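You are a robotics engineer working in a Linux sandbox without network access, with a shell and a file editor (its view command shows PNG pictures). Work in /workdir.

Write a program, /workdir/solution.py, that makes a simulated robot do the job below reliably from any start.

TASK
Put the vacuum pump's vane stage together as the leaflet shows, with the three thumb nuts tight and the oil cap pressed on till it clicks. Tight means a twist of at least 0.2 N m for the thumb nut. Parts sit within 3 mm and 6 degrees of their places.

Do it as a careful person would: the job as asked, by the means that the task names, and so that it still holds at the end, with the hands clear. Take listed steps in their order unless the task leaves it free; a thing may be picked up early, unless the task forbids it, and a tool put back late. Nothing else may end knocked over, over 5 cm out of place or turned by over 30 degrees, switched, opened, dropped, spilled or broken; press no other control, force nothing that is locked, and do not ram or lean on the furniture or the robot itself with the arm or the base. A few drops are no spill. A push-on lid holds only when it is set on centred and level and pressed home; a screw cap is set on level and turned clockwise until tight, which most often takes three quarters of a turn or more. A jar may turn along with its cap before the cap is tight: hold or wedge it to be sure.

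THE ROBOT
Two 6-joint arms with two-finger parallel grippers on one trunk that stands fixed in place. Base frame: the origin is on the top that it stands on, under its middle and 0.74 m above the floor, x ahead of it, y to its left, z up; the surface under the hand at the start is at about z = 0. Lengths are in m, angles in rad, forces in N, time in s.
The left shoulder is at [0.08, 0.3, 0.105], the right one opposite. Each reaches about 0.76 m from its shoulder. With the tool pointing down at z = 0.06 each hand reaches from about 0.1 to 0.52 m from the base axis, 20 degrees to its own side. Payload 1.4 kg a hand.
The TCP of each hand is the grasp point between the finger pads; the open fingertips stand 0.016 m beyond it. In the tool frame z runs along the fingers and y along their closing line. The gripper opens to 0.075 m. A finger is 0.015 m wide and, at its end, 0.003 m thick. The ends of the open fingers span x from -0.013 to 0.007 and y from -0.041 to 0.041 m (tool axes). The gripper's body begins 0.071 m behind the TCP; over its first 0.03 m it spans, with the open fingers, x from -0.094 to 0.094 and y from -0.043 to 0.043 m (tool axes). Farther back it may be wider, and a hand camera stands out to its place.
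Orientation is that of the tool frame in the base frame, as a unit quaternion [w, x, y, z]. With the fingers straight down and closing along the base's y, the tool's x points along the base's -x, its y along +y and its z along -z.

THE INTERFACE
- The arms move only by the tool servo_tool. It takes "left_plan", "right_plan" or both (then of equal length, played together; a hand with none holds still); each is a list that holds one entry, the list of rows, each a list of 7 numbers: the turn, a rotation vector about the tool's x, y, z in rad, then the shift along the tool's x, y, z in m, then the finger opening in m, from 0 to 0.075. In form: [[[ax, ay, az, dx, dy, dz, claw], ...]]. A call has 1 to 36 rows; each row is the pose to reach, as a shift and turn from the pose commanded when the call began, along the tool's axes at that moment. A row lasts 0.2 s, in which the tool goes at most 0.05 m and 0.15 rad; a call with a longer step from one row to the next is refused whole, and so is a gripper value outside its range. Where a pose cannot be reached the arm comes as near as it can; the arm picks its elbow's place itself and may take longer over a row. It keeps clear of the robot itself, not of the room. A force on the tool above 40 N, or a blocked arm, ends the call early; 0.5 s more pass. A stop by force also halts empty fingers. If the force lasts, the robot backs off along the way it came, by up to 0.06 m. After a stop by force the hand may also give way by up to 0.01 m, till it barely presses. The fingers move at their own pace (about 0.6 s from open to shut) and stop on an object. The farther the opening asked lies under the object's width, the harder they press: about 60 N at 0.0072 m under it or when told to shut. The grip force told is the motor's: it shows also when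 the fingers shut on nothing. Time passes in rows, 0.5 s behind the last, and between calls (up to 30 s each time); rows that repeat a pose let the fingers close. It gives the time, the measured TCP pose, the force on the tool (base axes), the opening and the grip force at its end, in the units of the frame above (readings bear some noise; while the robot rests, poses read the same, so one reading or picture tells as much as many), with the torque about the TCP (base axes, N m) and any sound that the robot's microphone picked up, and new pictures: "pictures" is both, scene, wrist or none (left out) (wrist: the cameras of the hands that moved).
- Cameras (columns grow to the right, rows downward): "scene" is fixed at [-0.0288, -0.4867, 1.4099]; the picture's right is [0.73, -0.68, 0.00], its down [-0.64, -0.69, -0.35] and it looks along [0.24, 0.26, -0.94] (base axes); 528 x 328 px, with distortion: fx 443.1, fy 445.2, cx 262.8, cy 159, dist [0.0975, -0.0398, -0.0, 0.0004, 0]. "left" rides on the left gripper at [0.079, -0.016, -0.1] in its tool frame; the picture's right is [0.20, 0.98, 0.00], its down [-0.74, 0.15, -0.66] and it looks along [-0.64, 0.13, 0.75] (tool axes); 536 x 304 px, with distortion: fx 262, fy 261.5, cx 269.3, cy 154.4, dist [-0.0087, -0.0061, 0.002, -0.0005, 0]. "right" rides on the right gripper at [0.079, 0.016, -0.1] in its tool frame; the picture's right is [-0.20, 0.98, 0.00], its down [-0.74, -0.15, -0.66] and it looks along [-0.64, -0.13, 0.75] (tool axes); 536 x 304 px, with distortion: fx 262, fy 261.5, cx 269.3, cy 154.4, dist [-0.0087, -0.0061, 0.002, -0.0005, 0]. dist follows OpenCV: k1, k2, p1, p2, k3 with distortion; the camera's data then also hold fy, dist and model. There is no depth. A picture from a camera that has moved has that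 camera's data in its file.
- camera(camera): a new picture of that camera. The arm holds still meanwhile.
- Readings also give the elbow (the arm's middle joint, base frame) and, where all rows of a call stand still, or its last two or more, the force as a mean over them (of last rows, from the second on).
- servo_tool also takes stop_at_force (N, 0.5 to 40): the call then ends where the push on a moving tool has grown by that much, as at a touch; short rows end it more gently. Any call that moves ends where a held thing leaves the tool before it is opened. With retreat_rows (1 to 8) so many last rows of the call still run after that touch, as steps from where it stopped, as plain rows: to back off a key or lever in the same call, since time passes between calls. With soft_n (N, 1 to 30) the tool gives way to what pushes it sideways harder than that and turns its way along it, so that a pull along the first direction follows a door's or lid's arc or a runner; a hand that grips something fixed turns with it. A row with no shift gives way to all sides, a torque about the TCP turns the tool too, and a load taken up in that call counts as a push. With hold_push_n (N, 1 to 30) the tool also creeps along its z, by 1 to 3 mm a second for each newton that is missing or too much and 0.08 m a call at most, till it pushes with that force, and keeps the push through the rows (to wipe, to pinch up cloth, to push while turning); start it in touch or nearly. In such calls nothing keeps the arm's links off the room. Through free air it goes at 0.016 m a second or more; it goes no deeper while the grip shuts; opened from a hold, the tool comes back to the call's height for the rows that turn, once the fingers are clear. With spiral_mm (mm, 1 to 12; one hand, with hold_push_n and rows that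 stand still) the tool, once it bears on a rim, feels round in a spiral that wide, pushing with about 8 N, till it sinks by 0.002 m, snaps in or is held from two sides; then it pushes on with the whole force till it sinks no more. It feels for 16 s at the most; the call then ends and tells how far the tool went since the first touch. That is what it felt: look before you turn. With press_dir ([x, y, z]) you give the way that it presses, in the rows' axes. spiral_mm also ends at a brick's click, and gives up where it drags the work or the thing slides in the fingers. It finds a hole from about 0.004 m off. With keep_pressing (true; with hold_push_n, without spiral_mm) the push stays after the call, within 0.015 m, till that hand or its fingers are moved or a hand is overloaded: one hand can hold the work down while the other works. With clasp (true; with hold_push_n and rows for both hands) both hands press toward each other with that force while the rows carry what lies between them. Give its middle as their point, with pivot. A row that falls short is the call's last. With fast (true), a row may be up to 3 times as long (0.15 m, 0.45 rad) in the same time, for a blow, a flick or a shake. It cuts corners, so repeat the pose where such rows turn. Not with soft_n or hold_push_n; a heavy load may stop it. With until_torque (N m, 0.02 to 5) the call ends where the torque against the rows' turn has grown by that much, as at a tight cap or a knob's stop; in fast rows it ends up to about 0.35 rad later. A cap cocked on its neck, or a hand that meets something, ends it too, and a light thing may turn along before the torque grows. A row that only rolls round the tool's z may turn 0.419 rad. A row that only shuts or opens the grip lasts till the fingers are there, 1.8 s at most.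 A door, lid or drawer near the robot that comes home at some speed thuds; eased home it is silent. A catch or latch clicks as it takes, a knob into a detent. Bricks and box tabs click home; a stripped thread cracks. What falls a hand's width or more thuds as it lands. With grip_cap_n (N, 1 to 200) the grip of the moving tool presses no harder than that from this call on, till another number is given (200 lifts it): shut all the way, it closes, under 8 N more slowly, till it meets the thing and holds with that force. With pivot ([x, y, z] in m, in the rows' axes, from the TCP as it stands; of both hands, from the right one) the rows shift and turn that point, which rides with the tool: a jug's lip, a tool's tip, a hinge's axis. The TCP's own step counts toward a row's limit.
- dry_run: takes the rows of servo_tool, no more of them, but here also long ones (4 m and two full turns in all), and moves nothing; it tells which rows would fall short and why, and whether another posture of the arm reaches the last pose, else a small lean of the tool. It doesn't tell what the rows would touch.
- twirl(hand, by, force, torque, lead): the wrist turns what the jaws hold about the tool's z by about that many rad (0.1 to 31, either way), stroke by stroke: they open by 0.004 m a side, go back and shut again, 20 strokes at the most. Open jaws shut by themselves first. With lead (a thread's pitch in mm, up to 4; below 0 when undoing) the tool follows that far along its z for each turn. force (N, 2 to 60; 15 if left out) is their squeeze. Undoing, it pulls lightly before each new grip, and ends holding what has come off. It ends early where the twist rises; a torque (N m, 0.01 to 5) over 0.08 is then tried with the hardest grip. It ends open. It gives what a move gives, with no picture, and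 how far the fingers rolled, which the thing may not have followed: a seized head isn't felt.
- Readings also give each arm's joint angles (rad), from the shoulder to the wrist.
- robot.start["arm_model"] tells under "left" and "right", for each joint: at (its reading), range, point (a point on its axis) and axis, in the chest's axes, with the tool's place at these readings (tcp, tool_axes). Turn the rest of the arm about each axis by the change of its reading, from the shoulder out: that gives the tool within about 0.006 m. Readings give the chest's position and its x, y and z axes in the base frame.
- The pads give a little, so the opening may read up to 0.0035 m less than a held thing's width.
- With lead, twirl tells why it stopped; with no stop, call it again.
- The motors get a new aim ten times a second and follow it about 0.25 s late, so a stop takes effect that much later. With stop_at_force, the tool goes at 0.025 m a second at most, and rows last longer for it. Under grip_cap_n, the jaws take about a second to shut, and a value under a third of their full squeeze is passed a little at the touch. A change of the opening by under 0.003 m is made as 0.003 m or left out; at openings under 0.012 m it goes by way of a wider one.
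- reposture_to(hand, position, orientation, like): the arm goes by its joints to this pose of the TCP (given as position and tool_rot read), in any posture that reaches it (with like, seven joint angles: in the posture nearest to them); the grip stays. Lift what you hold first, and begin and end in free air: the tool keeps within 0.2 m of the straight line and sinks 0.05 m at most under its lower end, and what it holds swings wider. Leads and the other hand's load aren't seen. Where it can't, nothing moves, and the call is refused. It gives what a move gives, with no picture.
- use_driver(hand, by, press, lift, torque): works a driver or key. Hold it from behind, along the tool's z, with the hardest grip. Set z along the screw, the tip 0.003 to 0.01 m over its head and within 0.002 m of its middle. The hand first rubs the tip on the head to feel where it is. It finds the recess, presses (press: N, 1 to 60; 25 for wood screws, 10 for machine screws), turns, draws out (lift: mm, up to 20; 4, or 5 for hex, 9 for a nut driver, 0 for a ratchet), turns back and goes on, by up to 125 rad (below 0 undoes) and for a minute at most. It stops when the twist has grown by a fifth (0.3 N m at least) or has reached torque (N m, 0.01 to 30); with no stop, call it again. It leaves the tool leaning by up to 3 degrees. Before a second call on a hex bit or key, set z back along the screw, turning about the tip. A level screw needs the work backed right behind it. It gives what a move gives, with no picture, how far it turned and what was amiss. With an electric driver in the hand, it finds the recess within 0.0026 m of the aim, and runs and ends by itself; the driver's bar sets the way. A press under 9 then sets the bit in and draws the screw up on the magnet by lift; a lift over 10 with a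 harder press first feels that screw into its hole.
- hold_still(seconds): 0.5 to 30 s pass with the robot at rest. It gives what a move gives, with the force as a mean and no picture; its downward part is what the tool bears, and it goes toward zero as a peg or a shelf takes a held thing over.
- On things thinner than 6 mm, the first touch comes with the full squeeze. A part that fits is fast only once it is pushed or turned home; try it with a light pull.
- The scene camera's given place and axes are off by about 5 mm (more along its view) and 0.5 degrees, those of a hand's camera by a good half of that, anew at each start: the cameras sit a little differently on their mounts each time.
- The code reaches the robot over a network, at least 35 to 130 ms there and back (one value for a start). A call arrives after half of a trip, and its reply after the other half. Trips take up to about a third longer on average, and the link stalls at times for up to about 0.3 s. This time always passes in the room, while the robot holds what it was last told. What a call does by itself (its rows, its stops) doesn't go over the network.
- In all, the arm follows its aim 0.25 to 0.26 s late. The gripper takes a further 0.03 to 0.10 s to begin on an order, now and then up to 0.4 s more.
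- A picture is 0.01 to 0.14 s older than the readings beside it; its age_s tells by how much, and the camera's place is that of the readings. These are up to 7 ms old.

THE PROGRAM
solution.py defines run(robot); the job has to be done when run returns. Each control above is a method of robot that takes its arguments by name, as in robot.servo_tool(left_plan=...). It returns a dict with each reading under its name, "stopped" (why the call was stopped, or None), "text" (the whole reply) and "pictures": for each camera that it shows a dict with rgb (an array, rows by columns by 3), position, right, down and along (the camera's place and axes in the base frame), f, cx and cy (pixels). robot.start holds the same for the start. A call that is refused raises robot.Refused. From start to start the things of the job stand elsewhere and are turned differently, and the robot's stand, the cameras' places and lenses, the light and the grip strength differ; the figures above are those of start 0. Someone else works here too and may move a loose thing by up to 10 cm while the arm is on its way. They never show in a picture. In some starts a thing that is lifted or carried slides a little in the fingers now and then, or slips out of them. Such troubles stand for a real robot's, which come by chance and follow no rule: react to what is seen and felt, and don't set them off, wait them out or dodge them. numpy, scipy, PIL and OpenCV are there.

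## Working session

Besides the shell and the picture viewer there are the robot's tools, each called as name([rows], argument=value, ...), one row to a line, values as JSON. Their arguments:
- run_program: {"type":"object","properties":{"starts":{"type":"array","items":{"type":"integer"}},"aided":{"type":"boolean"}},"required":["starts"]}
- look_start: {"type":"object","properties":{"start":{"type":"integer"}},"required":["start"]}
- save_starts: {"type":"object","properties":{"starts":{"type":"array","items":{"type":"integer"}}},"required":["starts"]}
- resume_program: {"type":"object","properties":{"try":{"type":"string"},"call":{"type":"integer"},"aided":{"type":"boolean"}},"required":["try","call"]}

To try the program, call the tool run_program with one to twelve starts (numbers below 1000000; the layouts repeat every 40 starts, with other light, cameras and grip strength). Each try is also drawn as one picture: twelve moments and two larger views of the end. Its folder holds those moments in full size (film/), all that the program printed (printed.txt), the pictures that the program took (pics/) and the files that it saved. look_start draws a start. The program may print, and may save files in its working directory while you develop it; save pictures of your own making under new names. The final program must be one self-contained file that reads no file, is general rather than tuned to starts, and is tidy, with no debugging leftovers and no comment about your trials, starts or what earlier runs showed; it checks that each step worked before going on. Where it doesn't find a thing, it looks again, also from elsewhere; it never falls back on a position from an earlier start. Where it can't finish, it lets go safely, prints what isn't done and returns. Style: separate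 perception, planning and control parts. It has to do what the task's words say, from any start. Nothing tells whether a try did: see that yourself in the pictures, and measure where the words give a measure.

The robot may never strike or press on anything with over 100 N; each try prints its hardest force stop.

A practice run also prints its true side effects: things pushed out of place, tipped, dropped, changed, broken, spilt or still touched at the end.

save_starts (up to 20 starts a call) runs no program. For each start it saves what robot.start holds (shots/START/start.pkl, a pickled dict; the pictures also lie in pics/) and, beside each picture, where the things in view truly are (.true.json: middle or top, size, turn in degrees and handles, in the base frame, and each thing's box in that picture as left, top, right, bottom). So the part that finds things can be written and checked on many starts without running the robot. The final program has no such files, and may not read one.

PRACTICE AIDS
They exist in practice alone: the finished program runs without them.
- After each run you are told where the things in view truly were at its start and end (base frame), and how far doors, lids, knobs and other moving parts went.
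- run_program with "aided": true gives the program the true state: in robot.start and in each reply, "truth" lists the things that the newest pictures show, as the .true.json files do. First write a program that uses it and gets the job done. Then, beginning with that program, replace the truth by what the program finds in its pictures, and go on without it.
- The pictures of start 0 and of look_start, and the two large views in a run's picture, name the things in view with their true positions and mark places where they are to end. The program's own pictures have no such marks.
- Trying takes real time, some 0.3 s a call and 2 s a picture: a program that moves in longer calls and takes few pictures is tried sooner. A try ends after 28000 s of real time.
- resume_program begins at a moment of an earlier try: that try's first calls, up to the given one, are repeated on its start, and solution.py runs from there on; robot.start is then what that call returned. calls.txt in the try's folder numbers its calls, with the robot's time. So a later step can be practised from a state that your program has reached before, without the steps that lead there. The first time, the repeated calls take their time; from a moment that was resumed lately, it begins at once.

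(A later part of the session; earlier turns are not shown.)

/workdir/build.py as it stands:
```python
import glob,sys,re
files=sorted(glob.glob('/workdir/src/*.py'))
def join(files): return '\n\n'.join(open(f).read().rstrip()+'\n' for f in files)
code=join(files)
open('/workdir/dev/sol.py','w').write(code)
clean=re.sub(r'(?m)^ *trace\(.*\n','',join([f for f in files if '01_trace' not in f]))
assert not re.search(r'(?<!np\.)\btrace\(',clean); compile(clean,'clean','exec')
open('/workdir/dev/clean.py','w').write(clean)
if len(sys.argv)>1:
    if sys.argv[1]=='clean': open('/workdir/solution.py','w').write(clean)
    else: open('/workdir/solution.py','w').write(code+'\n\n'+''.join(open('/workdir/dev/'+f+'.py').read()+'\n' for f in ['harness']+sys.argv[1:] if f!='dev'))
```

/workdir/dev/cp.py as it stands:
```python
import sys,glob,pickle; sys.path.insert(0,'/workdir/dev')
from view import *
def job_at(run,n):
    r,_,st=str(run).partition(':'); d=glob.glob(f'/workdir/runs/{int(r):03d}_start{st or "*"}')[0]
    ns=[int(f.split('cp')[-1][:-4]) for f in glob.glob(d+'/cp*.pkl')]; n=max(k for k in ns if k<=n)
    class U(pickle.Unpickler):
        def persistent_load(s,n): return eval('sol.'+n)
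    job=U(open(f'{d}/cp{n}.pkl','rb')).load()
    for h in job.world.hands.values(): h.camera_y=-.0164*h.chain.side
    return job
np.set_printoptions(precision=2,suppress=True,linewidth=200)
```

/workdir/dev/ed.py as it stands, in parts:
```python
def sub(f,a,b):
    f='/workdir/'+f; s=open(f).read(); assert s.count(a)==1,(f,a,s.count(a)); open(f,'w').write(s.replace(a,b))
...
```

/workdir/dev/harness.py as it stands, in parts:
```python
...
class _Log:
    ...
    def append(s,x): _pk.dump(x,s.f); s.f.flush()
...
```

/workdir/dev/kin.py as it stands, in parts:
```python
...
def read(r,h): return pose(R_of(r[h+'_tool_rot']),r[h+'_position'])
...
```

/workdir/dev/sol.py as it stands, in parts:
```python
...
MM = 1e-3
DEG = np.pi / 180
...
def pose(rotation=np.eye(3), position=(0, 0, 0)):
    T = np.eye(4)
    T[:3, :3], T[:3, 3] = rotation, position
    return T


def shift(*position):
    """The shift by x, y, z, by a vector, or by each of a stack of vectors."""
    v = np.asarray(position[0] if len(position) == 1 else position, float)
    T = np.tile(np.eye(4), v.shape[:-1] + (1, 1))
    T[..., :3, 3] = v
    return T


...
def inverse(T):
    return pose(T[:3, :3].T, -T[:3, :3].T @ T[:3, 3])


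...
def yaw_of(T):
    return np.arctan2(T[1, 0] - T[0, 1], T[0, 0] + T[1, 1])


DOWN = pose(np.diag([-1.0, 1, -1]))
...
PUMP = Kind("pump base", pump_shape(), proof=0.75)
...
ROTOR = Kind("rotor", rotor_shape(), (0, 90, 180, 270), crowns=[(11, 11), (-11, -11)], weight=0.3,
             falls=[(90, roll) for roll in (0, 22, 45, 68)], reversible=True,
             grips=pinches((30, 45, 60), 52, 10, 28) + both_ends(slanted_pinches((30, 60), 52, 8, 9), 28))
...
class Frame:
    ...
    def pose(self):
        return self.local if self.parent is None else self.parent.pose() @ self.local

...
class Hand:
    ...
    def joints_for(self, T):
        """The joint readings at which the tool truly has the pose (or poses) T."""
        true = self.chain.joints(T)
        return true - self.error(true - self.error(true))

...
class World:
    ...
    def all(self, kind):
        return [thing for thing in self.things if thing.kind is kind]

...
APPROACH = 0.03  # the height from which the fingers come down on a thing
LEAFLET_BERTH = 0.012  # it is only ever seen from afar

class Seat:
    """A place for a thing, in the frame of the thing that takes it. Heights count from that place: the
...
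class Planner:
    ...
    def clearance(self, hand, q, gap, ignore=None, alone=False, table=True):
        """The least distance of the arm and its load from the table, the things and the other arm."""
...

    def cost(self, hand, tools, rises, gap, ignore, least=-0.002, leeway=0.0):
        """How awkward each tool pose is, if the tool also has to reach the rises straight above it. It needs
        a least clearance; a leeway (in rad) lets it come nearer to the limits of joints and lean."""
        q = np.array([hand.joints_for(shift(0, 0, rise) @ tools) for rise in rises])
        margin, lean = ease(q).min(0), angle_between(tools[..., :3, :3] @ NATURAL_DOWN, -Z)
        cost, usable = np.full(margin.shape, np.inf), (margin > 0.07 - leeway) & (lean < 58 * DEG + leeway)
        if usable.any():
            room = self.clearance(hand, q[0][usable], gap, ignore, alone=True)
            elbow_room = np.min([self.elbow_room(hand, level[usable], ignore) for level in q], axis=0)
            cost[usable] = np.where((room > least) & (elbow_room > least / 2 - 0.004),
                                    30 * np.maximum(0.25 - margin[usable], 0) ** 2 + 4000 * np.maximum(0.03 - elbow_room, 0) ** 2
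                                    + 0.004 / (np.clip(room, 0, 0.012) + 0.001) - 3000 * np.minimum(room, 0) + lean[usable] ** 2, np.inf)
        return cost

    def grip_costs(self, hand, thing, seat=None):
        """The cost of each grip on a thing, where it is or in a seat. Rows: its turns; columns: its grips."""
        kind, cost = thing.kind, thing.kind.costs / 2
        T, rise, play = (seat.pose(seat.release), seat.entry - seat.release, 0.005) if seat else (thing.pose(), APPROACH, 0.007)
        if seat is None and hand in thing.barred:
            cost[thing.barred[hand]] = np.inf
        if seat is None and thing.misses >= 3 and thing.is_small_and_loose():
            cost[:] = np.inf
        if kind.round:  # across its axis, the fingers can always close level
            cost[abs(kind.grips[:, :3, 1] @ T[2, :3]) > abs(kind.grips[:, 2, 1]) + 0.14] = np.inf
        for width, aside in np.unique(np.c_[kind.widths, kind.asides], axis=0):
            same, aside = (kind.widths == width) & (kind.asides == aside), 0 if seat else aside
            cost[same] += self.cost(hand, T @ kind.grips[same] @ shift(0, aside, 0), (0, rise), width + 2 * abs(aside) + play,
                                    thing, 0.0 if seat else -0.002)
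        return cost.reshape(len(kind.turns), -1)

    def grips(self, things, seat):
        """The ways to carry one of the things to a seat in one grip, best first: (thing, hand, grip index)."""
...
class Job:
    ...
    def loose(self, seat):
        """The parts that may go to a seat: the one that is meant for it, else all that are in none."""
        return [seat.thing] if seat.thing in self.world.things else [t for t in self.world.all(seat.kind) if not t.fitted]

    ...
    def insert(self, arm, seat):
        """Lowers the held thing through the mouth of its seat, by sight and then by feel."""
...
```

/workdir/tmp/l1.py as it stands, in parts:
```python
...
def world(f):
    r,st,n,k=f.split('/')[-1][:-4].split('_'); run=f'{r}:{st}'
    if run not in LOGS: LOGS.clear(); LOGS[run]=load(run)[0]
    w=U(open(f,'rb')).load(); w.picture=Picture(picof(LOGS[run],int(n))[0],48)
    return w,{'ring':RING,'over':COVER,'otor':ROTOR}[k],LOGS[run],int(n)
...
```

```bash
cd /workdir && dev/tr 45:90 | sed -n 50,125p | cut -c1-190
```

```text
[58] grip rotor left yaw 84 pitch -30 -30 52 aside 0.0 open 68 room 1000 0.03
[59] at grip [-0.27  0.19  0.45  1.7  -1.52  0.53]
[59] at grip [ -0.27   0.19   0.45 -13.21  -1.52  26.57]
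[61] at grip [ 0.29 -0.48  0.48 -1.4  -0.69 -0.6 ]
[62] at grip [ 0.06 -0.09  0.07  0.55 -0.16 -0.97]
[63] gap 51.4 52.0
[64] in hand [-0.12 -0.84  0.09  0.53  0.01 -0.9 ]
[66] presented [0.4 0.7 0.4] [-1.4  2.6 36.8]
[68] at 28 [ 0.4 -0.7 -0.1] [ 2.2  1.4 33.6]
[69] at 28 [-0.1 -0.8  0.6] [ 1.8  1.4 33.3]
[71] at 28 [-0.  -0.7  0.4] [ 1.9  1.2 33.3]
[73] at 28 [ 0.1 -0.5  0.2] [ 2.1  1.2 33.3]
[74] at 28 [ 0.1 -0.5  0.1] [ 2.1  1.2 33.4]
[76] at 18 [-0.  -1.8  0.2] [ 2.6  1.1 33.7]
[77]   servo_tool left rows 2 t 203.4 gap 0.0514 F [-0.3, -2.3, 2.0] M [-0.03, 0.02, -0.01] stopped in row 2 (left hand): it sank and bears again, or is held from two sides; the commanded po
[77] spiral [ 1.3 -1.9 -0.3] [ 3.4 -1.6 25.2]
[80] at 28 [ 0.4 -0.6  0.7] [-0.6 -2.7 26.3]
[81] at 28 [ 0.4 -0.7  0.7] [-0.6 -2.7 26.4]
[82] at 28 [ 0.3 -0.7  0.7] [-0.7 -2.7 26.4]
[83] at 28 [ 0.3 -0.6  0.7] [-0.6 -2.7 26.5]
[84] at 28 [ 0.3 -0.6  0.7] [-0.6 -2.7 26.5]
[85] at 18 [-1.1  0.1 -0.7] [-1.8 -4.8 24.7]
[86]   servo_tool left rows 2 t 234.5 gap 0.0514 F [1.5, -0.7, 6.7] M [0.02, -0.04, 0.05]  {'the left tool went since the first touch': [-0.0006, -0.0002, 0.0]}
[86] spiral [-1.8 -7.3 -0.7] [ 0.8 -5.3 25.5]
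[89] at 28 [-0.6  1.1 -0.6] [-3.  -5.1 24. ]
[91] at 28 [-0.5 -0.2  0.3] [ 0.2 -2.7 27.1]
[92] at 28 [-0.5 -0.2  0.3] [ 0.2 -2.7 27.1]
[93] at 28 [-0.5 -0.2  0.3] [ 0.2 -2.8 27.2]
[94] at 28 [-0.4 -0.3  0.2] [ 0.7 -2.5 27.7]
[95] at 18 [ 0.  -0.5 -0.7] [ 1.7 -2.6 23.5]
[96]   servo_tool left rows 2 t 267.1 gap 0.0514 F [-3.6, 3.3, 4.3] M [-0.02, 0.09, -0.02]  {'the left tool went since the first touch': [-0.001, 0.0011, -0.0017]}
[96] spiral [-0.3 -0.7  2.1] [ 0.8 -1.4 22.6]
[99] at 28 [ 1.1 -0.2  1.3] [ 0.6 -1.  24.5]
[102] at 28 [ 1.1 -0.1  1.2] [ 0.6 -1.1 26.4]
[103] at 28 [1.4 0.1 0.6] [ 0.8 -1.4 26.8]
[104] at 28 [1.4 0.1 0.7] [ 0.7 -1.4 26.7]
[105] at 28 [ 0.6 -0.1  0.9] [ 0.7 -1.6 30.4]
[106] at 18 [-1.9 -0.4 -0.3] [ 0.3 -3.6 25.3]
[107]   servo_tool left rows 2 t 300.8 gap 0.0514 F [-0.5, -2.0, 5.2] M [0.13, 0.09, 0.3]  {'the left tool went since the first touch': [-0.0003, 0.0004, -0.0015]}
[107] spiral [ 0.4 -4.3  0.4] [ 1.9 -2.1 24.1]
[107] TROUBLE it does not go in
[111] presented [ 0.2 -0.7 -0.7] [-0.7 -0.  12.4]
[113] at 4 [ 0.4 -0.4 -0.9] [ 2.4 -0.6  4.1]
[114] at 4 [ 0.7  1.  -0.8] [-3.3  0.5  6.6]
[116] at 4 [ 0.5  0.1 -0.7] [ 1.3 -0.2  3.6]
[117] at 4 [ 0.8  1.5 -0.7] [-4.1  0.6  5.9]
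[119] at 4 [-0.1 -0.2 -0. ] [-1.7 -0.   3.8]
[120] at -2 [ 0.3  0.2 -0.1] [-2.   0.9  0.6]
[125]   dry every row is in reach
[125] grip rotor right yaw 53 pitch 10 10 52 aside 0.0 open 68 room 41 0.03
[125] doubt rotor 4.6705340148052015
[128] at grip [ 0.28 -0.42 -0.43  0.88  1.8   1.38]
[128] at grip [ 0.28 -0.42 -0.43  5.9   1.61 30.96]
[130] at grip [-0.47 -1.29 -0.1  -4.05  1.75 -6.32]
[131] at grip [ 0.38  1.03  0.51  3.46 -1.83  3.93]
[132] at grip [-0.54 -0.17 -0.06 -2.67  1.   -0.97]
[133] at grip [-0.5  -0.09 -0.08 -2.24  0.8  -0.89]
[134] at grip [-0.35  0.44 -0.13  0.31  0.   -0.36]
[135] gap 51.1 52.0
[136] in hand [-0.11  0.17  0.07  0.18 -0.15 -0.14]
[137] presented [-1.1  0.  -0.7] [-4.4 -2.8 38.9]
[139] at 28 [-0.3  0.2  0.1] [-0.6 -1.8 26.1]
[140] at 28 [ 0.7 -0.1  0.1] [ 1.2  2.  27.2]
[141] at 28 [0.5 0.1 0.2] [ 0.3  0.8 27.3]
[142] at 28 [ 0.4  0.1 -0.5] [-0.   0.5 27.4]
[143] at 18 [0.1 0.1 0.2] [ 0.1  0.3 17.4]
[144] at 0 [ 0.3  0.  -0. ] [0.  0.5 1. ]
[146] left True [0.1 0.2 0. ] [ 0.2 -0.3 -0. ]
[146] DONE rotor
[146] CHECKPOINT
[147]   dry every row is in reach
[147] grip stator ring right yaw 93 pitch 10 10 11 aside 0.0 open 27 room 47 0.03
[148] at grip [-0.   -0.79  0.13 -3.69 -3.03 -1.35]
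[148] at grip [-0.   -0.79  0.13  1.18 -3.11 28.25]
[150] at grip [-0.06  0.02 -0.12  0.41  0.74  0.53]
[151] gap 9.6 11.0
```

```bash
cd /workdir && ls runs/045_start90 | head -30; cat dev/view.py | head -60; cat src/60_control.py
```

```text
calls.pkl
calls.txt
cp1003.pkl
cp1026.pkl
cp146.pkl
cp177.pkl
cp19.pkl
cp191.pkl
cp206.pkl
cp220.pkl
cp285.pkl
cp302.pkl
cp41.pkl
cp548.pkl
cp57.pkl
cp716.pkl
cp984.pkl
cp994.pkl
events.pkl
film
film.png
pics
printed.txt
solution.py
trace.txt
import sys,pickle; sys.path.insert(0,'/workdir/dev'); sys.path.insert(0,'/workdir/tmp')
from sol import *
import sol
from mont import mont
KIND={v.name:v for v in vars(sol).values() if isinstance(v,Kind)}
def load(run):
    import glob
    r,_,st=str(run).partition(':')
    import os
    d=glob.glob(f'/workdir/runs/{int(r):03d}_start{st or "*"}')[0]
    if os.path.exists(d+'/log.pkl'): return pickle.load(open(d+'/log.pkl','rb'))
    def items(f):
        f=open(f,'rb'); out=[]
        while True:
            try: out.append(pickle.load(f))
            except Exception: return out
    LOG=items(d+'/calls.pkl'); LOG[0][1]['n0']=int(open(d+'/n0').read()) if os.path.exists(d+'/n0') else 0
    return LOG,items(d+'/events.pkl')
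def picof(LOG,n):
    off=getattr(LOG,'off',0); P=LOG[n][2]['pictures']; h=[k for k in P if k!='scene'][0]; return P[h],h
def blockers(e):
    return [((KIND[n].shape if n else finger_shape(e['gap'],-.0164 if e['hand']=='left' else .0164)),P) for n,P in e['blockers']]
def show(LOG,EV,n,s=1.5,w=800,h=456,at=None,marks=True,n0=0,gamma=.8):
    p,hand=picof(LOG,n-n0); pic=Picture(p,48); c=np.array([268,152.])
    E=[e for e in EV if e['ev']=='sight' and e['n']==n]
    if at is not None:
        c=pic.project(apply(inverse(Hand(Belief(),hand).camera.local),np.array([[0,0,at]])))[0]
    M=np.array([[-s,0,w/2+c[0]*s],[0,-s,h/2+c[1]*s]],float)
    im=cv2.warpAffine((255*(p['rgb'][:,:,::-1]/255.)**gamma).astype(np.uint8),M,(w,h),flags=cv2.INTER_LANCZOS4)
    for e in E if marks else []:
        o=Outline(pic,KIND[e['name']].shape,e['fit'],blockers(e))
        col=(0,0,255) if e['support']<.45 else (0,255,255) if e['held'] else (0,200,0)
        for u in o.at(e['fit'])[0]@M[:,:2].T+M[:,2]: cv2.circle(im,(int(u[0]*4),int(u[1]*4)),3,col,-1,cv2.LINE_AA,2)
    cv2.putText(im,str(n),(4,16),0,.55,(255,0,255),2); return im
if __name__=='__main__':
    import argparse
    a=argparse.ArgumentParser(); a.add_argument('run'); a.add_argument('ns',nargs='+',type=int); a.add_argument('-s',type=float,default=1.2); a.add_argument('-z',type=float); a.add_argument('-c',type=int,default=3); a.add_argument('-n',action='store_true'); a.add_argument('-W',type=int); a.add_argument('-H',type=int)
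    a=a.parse_args(); LOG,EV=load(a.run); n0=LOG[0][1].get('n0',0)
    w,h=(int(536*a.s),int(304*a.s)) if a.z is None else (a.W or 520,a.H or 420)
    mont([show(LOG,EV,n,a.s,w,h,None if a.z is None else a.z*MM,not a.n,n0) for n in a.ns if isinstance(LOG[n-n0][2],dict) and set(LOG[n-n0][2].get("pictures") or ())-{"scene"}],a.c,1,'/workdir/tmp/a.png')
# ======================================================================================
# Control: moving one arm against the friction of its joints
# ======================================================================================

def read_pose(reply, name):
    w, x, y, z = reply[name + "_tool_rot"]
    return pose(Rotation.from_quat([x, y, z, w]).as_matrix(), reply[name + "_position"])


def read_joints(reply, hand):
    """The joint readings, sharpened by the tool's pose, which is told with more digits."""
    q = np.array(reply[hand.name + "_joint angles"])[[0, 1, 3, 4, 5, 6]]
    T, told = hand.chain.tool(q), read_pose(reply, hand.name)
    miss = np.r_[untwist(told @ inverse(T))[:3], told[:3, 3] - T[:3, 3]]
    J, weight = hand.chain.jacobian(q, T[:3, 3]), np.repeat([8e-4, 1e-4], 3) ** -2
    return q + np.linalg.solve(J.T @ (J * weight[:, None]) + np.eye(6) / 7e-4 ** 2, J.T @ (weight * miss))


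STIFFNESS = np.array([80.0, 80, 80, 10, 10, 10])  # of the joints, in N m per rad
SCATTER = np.array([2.1, 3.6, 4.2, 3.3, 2.3, 2.8]) * 1e-3  # of where they come to rest


class Lag:
    """A joint stops short of its aim by its friction, and droops under weight. This learns by how
    much, with a small Kalman filter for each joint."""

    def __init__(self, hand):
        self.hand = hand
        # Columns: friction and its growth with reach and with load, then the same for droop.
        self.terms = MM * np.array([[10, 0, 0, 0, 0, 0], [20, 60, 30, -2, -10, -120], [21, 20, 35, -4, -30, -120],
                                    [24, 0, 250, 0, 0, -980], [22, 0, 200, 0, 0, -980], [18, 0, 0, 0, 0, -980]])
        sigma = abs(self.terms) * [0.25, 0.25, 0.8, 0.25, 0.25, 0.25] + MM * np.array([1, 15, 0, 3, 25, 0])
        self.cov = sigma[:, :, None] ** 2 * np.eye(6)

    def causes(self, q, heading):
        own, load = self.hand.levers(q)
        own = own - [0, 0.25, 0.25, 0, 0, 0]
        return np.stack(np.broadcast_arrays(heading, heading * own, heading * abs(load), 1, own, load), -1)

    def aim(self, q, heading=0.0):
        """The aim that brings the joints to q, each coming from the side that its heading tells."""
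        return q + (self.causes(q, heading) * self.terms).sum(-1)

    def learn(self, miss, heading, driven, scatter):
        self.cov[:, [0, 3], [0, 3]] += 0.0005 ** 2
        for j, causes in zip(np.flatnonzero(driven), self.causes(self.hand.q, heading)[driven]):
            gain = self.cov[j] @ causes / (causes @ self.cov[j] @ causes + scatter ** 2 + 0.1 * miss[j] ** 2)
            self.terms[j] -= gain * miss[j]
            self.cov[j] -= np.outer(gain, causes @ self.cov[j])


class Arm:
    """Turns joint paths into rows for one arm, and passes what it is told on to the world."""

    def __init__(self, robot, world, hand):
        self.robot, self.world, self.hand, self.name = robot, world, hand, hand.name
        self.lag, self.command, self.opening, self.clicked = Lag(hand), None, WIDE_OPEN, False
        self.take(robot.start)

    def take(self, reply):
        """Passes a reply's readings and pictures on to the world."""
        self.reply = reply
        self.clicked |= any(sound in str(reply.get("heard")) for sound in ("snap", "click"))
        for hand in self.world.hands.values():
            hand.moved_to(read_joints(reply, hand))
            hand.gap = reply[hand.name + "_finger_gap"]
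        if reply.get("stopped") or any("out of reach" in key for key in reply):
            self.command = None
        if self.hand.held is not None and (self.hand.gap < 0.5 * self.hand.held_gap or "left the tool" in str(reply["stopped"])):
            self.world.lose(self.hand.held)
            raise Slip("it slipped out of the fingers")
        if reply is not self.robot.start and self.name in (reply.get("pictures") or {}):
            self.world.look(self.hand, reply["pictures"][self.name])

    def anchor(self):
        """Makes the commanded pose, which the rows count from, a known one."""
        T = self.hand.chain.tool(self.lag.aim(self.hand.q))
        x, y, z, w = Rotation.from_matrix(T[:3, :3]).as_quat().tolist()
        with contextlib.suppress(self.robot.Refused):
            self.take(self.robot.reposture_to(hand=self.name, position=T[:3, 3].tolist(), orientation=[w, x, y, z]))
        self.command = T

    def send(self, aims, look=False, openings=None, **options):
        """Runs through the joint aims, one row each, with more rows where a step is too long."""
        if self.command is None:
            self.anchor()
        chain = self.hand.chain
        openings = np.broadcast_to(self.opening if openings is None else openings, len(aims))
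        rows, last = [], self.command
        for T, opening in zip(chain.tool(np.asarray(aims)), openings):
            step = untwist(inverse(last) @ T)
            count = int(max(norm(step[:3]) / 0.148, norm(step[3:]) / 0.049)) + 1
            rows += [(last @ twist(step * k / count), float(opening)) for k in range(1, count + 1)]
            last = T
        self.opening = float(openings[-1])
        while rows and self.command is not None:
            now, rows = rows[:36], rows[36:]
            plan = [[*untwist(inverse(self.command) @ T).tolist(), opening] for T, opening in now]
            self.command = now[-1][0]
            self.take(self.robot.servo_tool(**{self.name + "_plan": [plan]}, **options,
                                            pictures="wrist" if look and not rows else "none"))
        return self.command is not None

    def paced(self, path, stride):
        """The path cut into rows of even length that start and end gently."""
        T = self.hand.chain.tool(path)
        turn = np.arccos(np.clip((np.einsum("nij,nij->n", T[1:, :3, :3], T[:-1, :3, :3]) - 1) / 2, -1, 1))
        along = np.r_[0, np.cumsum(np.maximum(norm(np.diff(T[:, :3, 3], axis=0)) / stride, turn / 0.125))]
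        marks = np.cumsum(np.r_[0.5, np.ones(max(0, int(np.ceil(along[-1] - 1)))), 0.5])
        return np.array([np.interp(marks / marks[-1] * along[-1], along, joint) for joint in path.T]).T

    def follow(self, path, stride=0.04, look=False, learn=True, **options):
        """Follows a path of joint vectors that begins where the arm is."""
        start = self.hand.q
        marks = self.paced(np.asarray(path), stride)
        steps = np.diff(marks, axis=0, prepend=start[None])
        heading = np.clip(steps / 0.0008, -1, 1)
        aims = self.lag.aim(np.r_[[start], marks, marks[-1:], marks[-1:]], np.r_[heading[:1], heading, heading[-1:], 0 * heading[:1]])
        done = self.send(np.clip(aims, JOINT_LOW + 0.003, JOINT_HIGH - 0.003), look, **options)
        trace("follow", self, start, marks, aims, learn)
        miss = self.hand.q - marks[-1]
        far = abs(marks[-1] - start).max() > 0.4
        if done and learn:
            driven = (abs(heading[-1]) == 1) & (abs(marks[-1] - start) > 0.004) & (abs(miss) < 0.02)
            self.lag.learn(miss, heading[-1], driven, 0.01 if far else 0.004)
        if far or learn and abs(miss).max() > 0.015:
            self.command = None
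        return done

    def line_to(self, tool):
        """The path that takes the true tool straight to a pose."""
        start = self.hand.pose()
        step = untwist(inverse(start) @ tool)
        count = int(max(norm(step[:3]) / 0.1, norm(step[3:]) / 0.01)) + 1
        path = self.hand.joints_for(np.array([start @ twist(step * k / count) for k in range(1, count + 1)]))
        if joint_margin(path).min() < -0.04:
            raise Trouble("the arm cannot reach that pose")
        return np.r_[[self.hand.q], path]

    def move(self, tool, stride=0.012, **options):
        return self.follow(self.line_to(tool), stride, **options)

    def nudge(self, tool, point, tolerance, **options):
        """Corrects a small miss of a point that rides with the tool. Each joint that moves comes to
        rest a little at random, so only those move that are worth it."""
        hand = self.hand
        change = tool @ inverse(hand.pose())
        miss = np.r_[untwist(change)[:3], apply(change, point[None])[0] - point] / tolerance
        if norm(miss) > 6:
            return self.move(tool, **options)
        J = hand.chain.jacobian(hand.q + hand.error(hand.q), point) / tolerance[:, None]
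        choices = []
        for moving in itertools.product((0, 1), repeat=6):
            A = J * moving
            step = np.linalg.solve(A.T @ A + np.eye(6) / 0.05 ** 2, A.T @ miss)
            outside = max(0.0, -joint_margin(hand.q + step))
            choices.append((np.sum((A @ step - miss) ** 2) + np.sum((A * SCATTER) ** 2) + 1e3 * outside, step))
        return self.follow([hand.q, hand.q + min(choices[1:], key=lambda choice: choice[0])[1]], **options)

    def rise(self, height, **options):
        return self.move(shift(0, 0, height) @ self.hand.pose(), **options)

    def can_follow(self, path, opening):
        """Asks the robot whether it would let the arm go along a path."""
        if self.command is None:
            self.anchor()
        tools = self.hand.chain.tool(self.lag.aim(path[np.linspace(0, len(path) - 1, min(len(path), 36)).astype(int)]))
        plan = np.array([[*untwist(inverse(self.command) @ T), opening] for T in tools])
        for last, turn in itertools.pairwise(plan[:, :3]):
            if norm(turn - last) > np.pi:  # past half a turn, keep going the same way round
                turn *= 1 - 2 * np.pi / norm(turn)
        with contextlib.suppress(self.robot.Refused):
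            return "fall short" not in self.robot.dry_run(**{self.name + "_plan": [plan.tolist()]})["text"]
        return False

    def press(self, force):
        """Pushes straight down with a force, or as much of it as the wrist bears, by aiming each joint
        past its place. Then it lets up again."""
        hand = self.hand
        torque = hand.chain.jacobian(hand.q + hand.error(hand.q), hand.pose()[:3, 3])[5] * -force
        torque *= min(1.0, 0.33 / abs(torque / STIFFNESS).max())
        shares = np.r_[np.linspace(0, 1, 7)[1:], 1, 1, 1][:, None]
        self.send(self.lag.aim(hand.q + shares * torque / STIFFNESS, np.clip(torque, -1, 1)))
        self.rest(rows=2, look=True)

    def wring(self, path, torque, briskly):
        """Turns what the fingers hold clockwise along a path: briskly till it gets stiff, then in ever
        smaller steps till it withstands a torque at rest. Returns the most that it withstood."""
        hand, withstood = self.hand, [0.0]
        if briskly and self.follow(path, learn=False, until_torque=0.35):
            return 0.0
        fine = np.insert(path, range(1, len(path)), (path[1:] + path[:-1]) / 2, axis=0)
        k = norm(fine - hand.q).argmin()
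        while withstood[-1] < torque and k < len(fine) - 1:
            k = min(k + 1 + int(14 * (torque - withstood[-1])) * (len(withstood) > 1), len(fine) - 1)
            self.send([self.lag.aim(fine[k], np.clip((fine[k] - fine[k - 1]) / 0.002, -1, 1))] * 3)
            wound_up = yaw_of(hand.chain.tool(hand.q) @ inverse(hand.chain.tool(fine[k]))) * STIFFNESS[5]
            withstood.append(min(self.reply[self.name + "_ft_torque"][2], wound_up + 0.1))
            trace("wring", k, self.reply[self.name + "_ft_torque"][2], round(wound_up, 2))
        return max(withstood)

    def is_gripping(self):
        return self.opening == 0 and self.hand.gap > 0.002

    def shut_on(self, width):
        self.rest(0.0, rows=4)
        trace("gap", self.hand.gap / MM, width / MM)
        if abs(self.hand.gap + MM - width) > 3 * MM:
            raise Trouble("the fingers missed it")

    def open_by(self, width):
        self.rest(min(self.hand.gap + width, WIDE_OPEN), rows=3)

    def feel_in(self, force, radius):
        """Presses down and feels round in a spiral till the held thing sinks."""
        reply = self.robot.servo_tool(**{self.name + "_plan": [[[0.0] * 6 + [self.opening]] * 2]}, hold_push_n=force,
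                                      spiral_mm=radius / MM, press_dir=(-self.hand.pose()[2, :3]).tolist(), pictures="wrist")
        self.command = None
        self.take(reply)

    def rest(self, opening=None, rows=1, look=False, **options):
        """Stays put, perhaps to move the fingers or to take a picture."""
        return self.send([self.lag.aim(self.hand.q)] * rows, look, opening, **options)
```

```bash
cd /workdir && python build.py >/dev/null && cat > tmp/c1.py <<'E'
import sys; sys.path.insert(0,'/workdir/dev')
from cp import *
job=job_at('45:90',57); w=job.world; pl=job.planner
pump,=w.all(PUMP); rotor,=w.all(ROTOR); hand=w.hands['left']
seat=Seat(ROTOR,pump,shift(-.003,0,0),mouth=24.5)
opts=pl.grips([rotor],seat)
for t,h,k in opts[:8]:
    pk=pl.grip_costs(h,t).reshape(-1)[k]; sc=pl.grip_costs(h,t,seat)
    n=sc.shape[1]; j=sc[:,k%n].argmin()
    T=seat.pose()@ROTOR.turns[j]@ROTOR.grips[k%n]
    q=h.joints_for(np.array([shift(0,0,z)@T for z in (0,.01,.02,.03,.04)]))
    print(h.name,k,round(pk,2),sc[:,k%n].round(2),'pitch',round(np.arcsin(-ROTOR.grips[k][2,0])/DEG),'yaw',round(yaw_of(inverse(pump.pose())@T@DOWN)/DEG),(pl.clearance(h,q,.057,t,alone=True)/MM).round(1),q[0])
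E
python tmp/c1.py; python dev/view.py 45:90 72 85 94 106 -c 2 -s 1.3
```

```text
left 1 1.2 [ inf  inf 3.85  inf] pitch -30 yaw -150 [0.2 0.2 0.3 2.  9.6] [ 1.19  0.51  1.55  1.21  2.05 -1.37]
left 14 3.88 [inf inf 1.3 inf] pitch 0 yaw -135 [ 6.9  8.2  9.5 10.4 11.3] [ 0.98  0.48  1.41  1.28  1.53 -1.34]
left 4 2.02 [ inf  inf 3.62  inf] pitch 0 yaw -150 [ 0.3  2.6  6.8  8.3 10.1] [ 0.98  0.44  1.48  1.26  1.53 -1.6 ]
left 223 1.92 [ inf  inf 3.85  inf] pitch -30 yaw -150 [0.2 0.2 0.3 2.  9.6] [ 1.19  0.51  1.55  1.21  2.05 -1.37]
left 0 1.63 [inf inf 4.4 inf] pitch -38 yaw -150 [0.1 0.1 0.5 0.6 5.6] [ 1.23  0.56  1.56  1.22  2.18 -1.3 ]
left 222 2.22 [inf inf 4.4 inf] pitch -38 yaw -150 [0.1 0.1 0.5 0.6 5.6] [ 1.23  0.56  1.56  1.22  2.18 -1.3 ]
```

View /workdir/tmp/a.png

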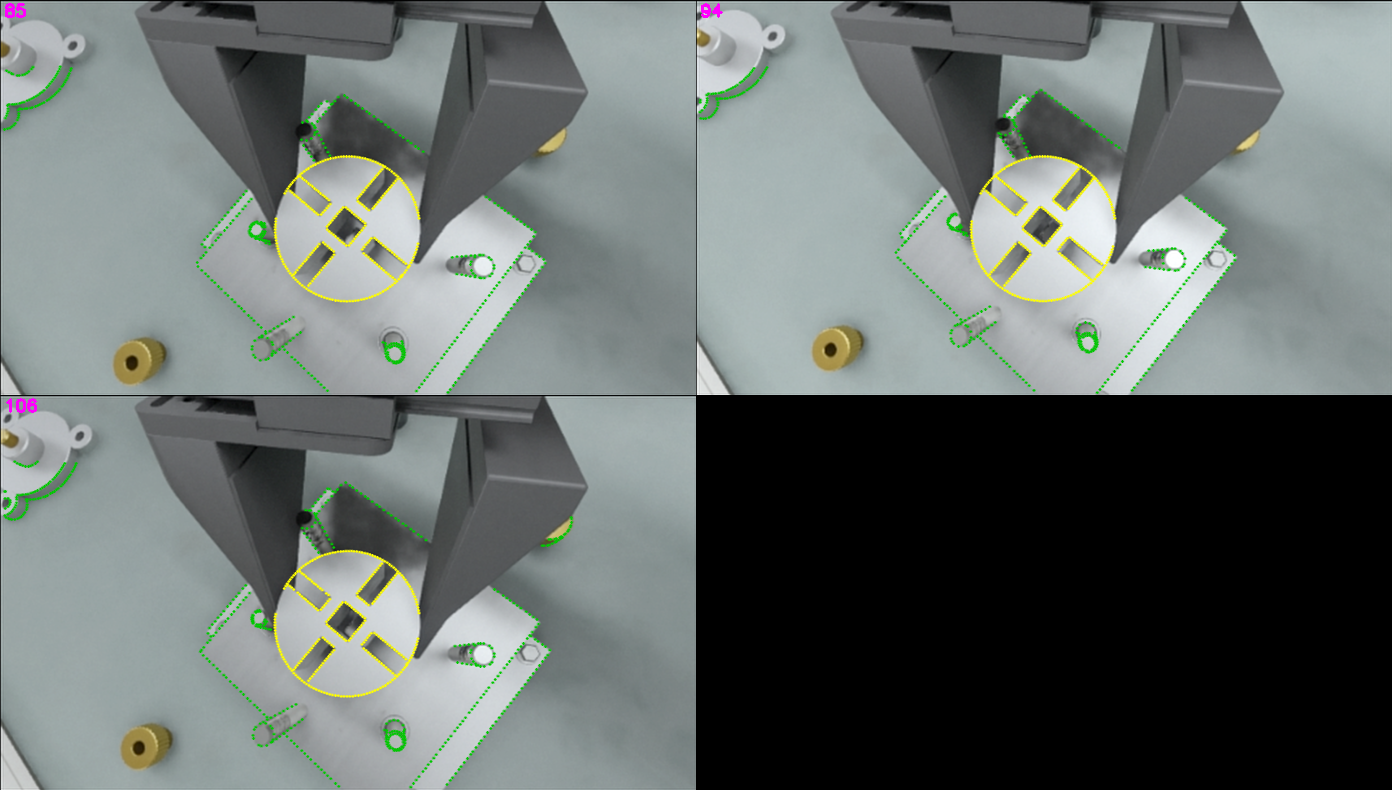

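```bash
cd /workdir && rm -rf src_bak9 && cp -r src src_bak9 && grep -n "self.cost(\|planner.cost(" src/*.py | cut -c1-200; cat dev/ed.py
```

```text
src/50_planning.py:163:            cost[same] += self.cost(hand, T @ kind.grips[same] @ shift(0, aside, 0), (0, rise), width + 2 * abs(aside) + play,
src/50_planning.py:223:        cost = np.array([self.cost(hand, shift(thing.middle()) @ tools, (0, APPROACH), WIDE_OPEN, thing, 0.0) for hand in hands])
src/50_planning.py:230:        cost = self.cost(hand, thing.pose() @ shift(crown + 0.002 * Z) @ FINGERTIPS, (0, APPROACH), 0.0, thing)
src/50_planning.py:242:        cost = self.cost(hand, tools, (0,), WIDE_OPEN, None, 0.035) + 80 * farther
src/50_planning.py:254:            free = self.cost(hand, seat.pose() @ grips, (0, APPROACH), NUT_OPENING, nut, 0.003) < 2.5
src/50_planning.py:266:        cost = self.cost(hand, tools, (0, seat.entry - seat.release), hand.gap + 0.005, thing, -0.003, leeway=0.07)
def sub(f,a,b):
    f='/workdir/'+f; s=open(f).read(); assert s.count(a)==1,(f,a,s.count(a)); open(f,'w').write(s.replace(a,b))
def span(f,a,b,new):
    f='/workdir/'+f; s=open(f).read(); i=s.index(a); j=s.index(b,i) if b else len(s); open(f,'w').write(s[:i]+new+s[j:])
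G,S,K,P,W,L,C,J=['src/'+n+'.py' for n in ('10_geometry','20_shapes','25_kinds','30_perception','35_world','50_planning','60_control','70_job')]
```

```bash
cd /workdir && cp dev/sol.py tmp/sol_old.py && python - <<'E'
import sys; sys.path.insert(0,'/workdir/dev')
from ed import *
sub(L,'''    def cost(self, hand, tools, rises, gap, ignore, least=-0.002, leeway=0.0):
        """How awkward each tool pose is, if the tool also has to reach the rises straight above it. It needs
        a least clearance; a leeway (in rad) lets it come nearer to the limits of joints and lean."""''',
'''    def cost(self, hand, tools, rises, gaps, ignore, least=-0.002, leeway=0.0):
        """How awkward each tool pose is, if the tool also has to reach the rises straight above it. It needs a least
        clearance at one or more openings; a leeway (in rad) lets it come nearer to the limits of joints and lean."""''')
sub(L,'''            room = self.clearance(hand, q[0][usable], gap, ignore, alone=True)
''','''            room = np.min([self.clearance(hand, q[0][usable], gap, ignore, alone=True) for gap in np.atleast_1d(gaps)], axis=0)
''')
sub(L,'''        T, rise, play = (seat.pose(seat.release), seat.entry - seat.release, 0.005) if seat else (thing.pose(), APPROACH, 0.007)
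''','''        T, rise, play = (seat.pose(seat.release), seat.entry - seat.release, LETTING_GO) if seat else (thing.pose(), APPROACH, 0.007)
''')
sub(L,'''(0, seat.entry - seat.release), hand.gap + 0.005, thing''','''(0, seat.entry - seat.release), hand.gap + LETTING_GO, thing''')
sub(L,'''LEAFLET_BERTH =''','''LETTING_GO = np.array([0, 0.005])  # how much wider than a thing the fingers are, before and after
LEAFLET_BERTH =''')
E
python build.py && cat > tmp/c2.py <<'E'
import sys; sys.path.insert(0,'/workdir/dev')
from cp import *
import glob,itertools,time
def best(pl,things,seat):
    o=[]
    for hand in pl.world.hands.values():
        pk=np.array([pl.grip_costs(hand,t) for t in things])
        if np.isfinite(pk).any():
            c=(pk+pl.grip_costs(hand,things[0],seat).min(0)).reshape(len(things),-1)
            o+=[(round(c.min(),2),hand.name,int(c.argmin()),int(np.isfinite(c).sum()))]
    return min(o) if o else None
for d in sorted(glob.glob('/workdir/runs/04[35]_start*')):
    run=d.split('/')[-1].replace('_start',':')
    ns=sorted(int(f.split('cp')[-1][:-4]) for f in glob.glob(d+'/cp*.pkl'))
    out=[]
    for i,n in enumerate(ns[:13]):
        try: job=job_at(run,n)
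        except Exception as e: continue
        if i not in (0,1,2,3,4,8,12): continue
        seats=list(job.seats()); seat=seats[i if i<12 else 14]
        things=job.loose(seat)
        if not things: continue
        sol.LETTING_GO=np.array([.005]); a=best(job.planner,things,seat)
        sol.LETTING_GO=np.array([0,.005]); b=best(job.planner,things,seat)
        if a is None or b is None or a[1:3]!=b[1:3] or b[0]-a[0]>.5: out.append((seat.kind.name,a,b))
    print(run,out,flush=True)
E
time python tmp/c2.py 2>&1 | sed 's/np.float64//g' | cut -c1-260
```

```text
043:78 [('oil cap', ((1.45), 'right', 179, 156), ((1.52), 'left', 876, 143))]
043:79 []
043:80 []
043:81 []
043:82 []
043:83 []
043:84 []
043:85 []
043:86 []
043:87 []
043:88 []
043:89 []
045:87 []
045:89 []
045:90 [('rotor', ((5.05), 'left', 1, 6), ((5.17), 'left', 14, 1))]
045:91 []
045:92 []
045:93 []
/workdir/tmp/c2.py:25: RuntimeWarning: invalid value encountered in scalar subtract
  if a is None or b is None or a[1:3]!=b[1:3] or b[0]-a[0]>.5: out.append((seat.kind.name,a,b))
045:94 [('oil cap', ((1.57), 'left', 6, 117), ((1.62), 'right', 6, 93))]
045:95 [('oil cap', ((1.5), 'right', 237, 99), ((1.57), 'right', 412, 99))]
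045:96 []
045:97 []
045:98 [('oil cap', ((1.53), 'left', 237, 160), ((1.59), 'left', 238, 160))]
045:99 []
real	0m36.838s
user	0m36.423s
sys	0m0.574s
```

```bash
cd /workdir && python build.py clean && wc solution.py && awk '{print length}' solution.py | sort -n | uniq -c | tail -15 | tr '\n' ';'; echo; python - <<'E'
import ast,re,collections
src=open('/workdir/solution.py').read(); t=ast.parse(src)
names=collections.Counter(re.findall(r'[A-Za-z_]\w*',re.sub(r'(?s)""".*?"""','',re.sub(r'#.*','',src))))
defs=[]
for n in ast.walk(t):
    if isinstance(n,(ast.FunctionDef,ast.ClassDef)): defs.append(n.name)
    if isinstance(n,ast.Name) and isinstance(n.ctx,ast.Store): defs.append(n.id)
    if isinstance(n,ast.Attribute) and isinstance(n.ctx,ast.Store): defs.append(n.attr)
print('once:',sorted({d for d in defs if names[d]==1}))
for f in ast.walk(t):
    if isinstance(f,ast.FunctionDef):
        loads={n.id for n in ast.walk(f) if isinstance(n,ast.Name) and isinstance(n.ctx,ast.Load)}
        st={n.id for n in ast.walk(f) if isinstance(n,ast.Name) and isinstance(n.ctx,ast.Store)}|{a.arg for a in f.args.args}
        u=st-loads-{'_','self'}
        if u: print(f.name,u)
E
grep -n -i -E "open\(|pickle|truth|trial|start [0-9]|debug|TODO|earlier run" solution.py | grep -v may_open | cut -c1-160
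```

```text
  2362  15209 122393 solution.py
      4 125;      4 126;      4 127;      1 128;      5 129;      2 130;      5 131;      1 133;      3 134;      1 135;      2 137;      2 138;      2 141;      1 142;      1 143;
once: []
any_colour {'b', 'g'}
red {'b'}
brown {'b'}
glinting {'b', 'r'}
```

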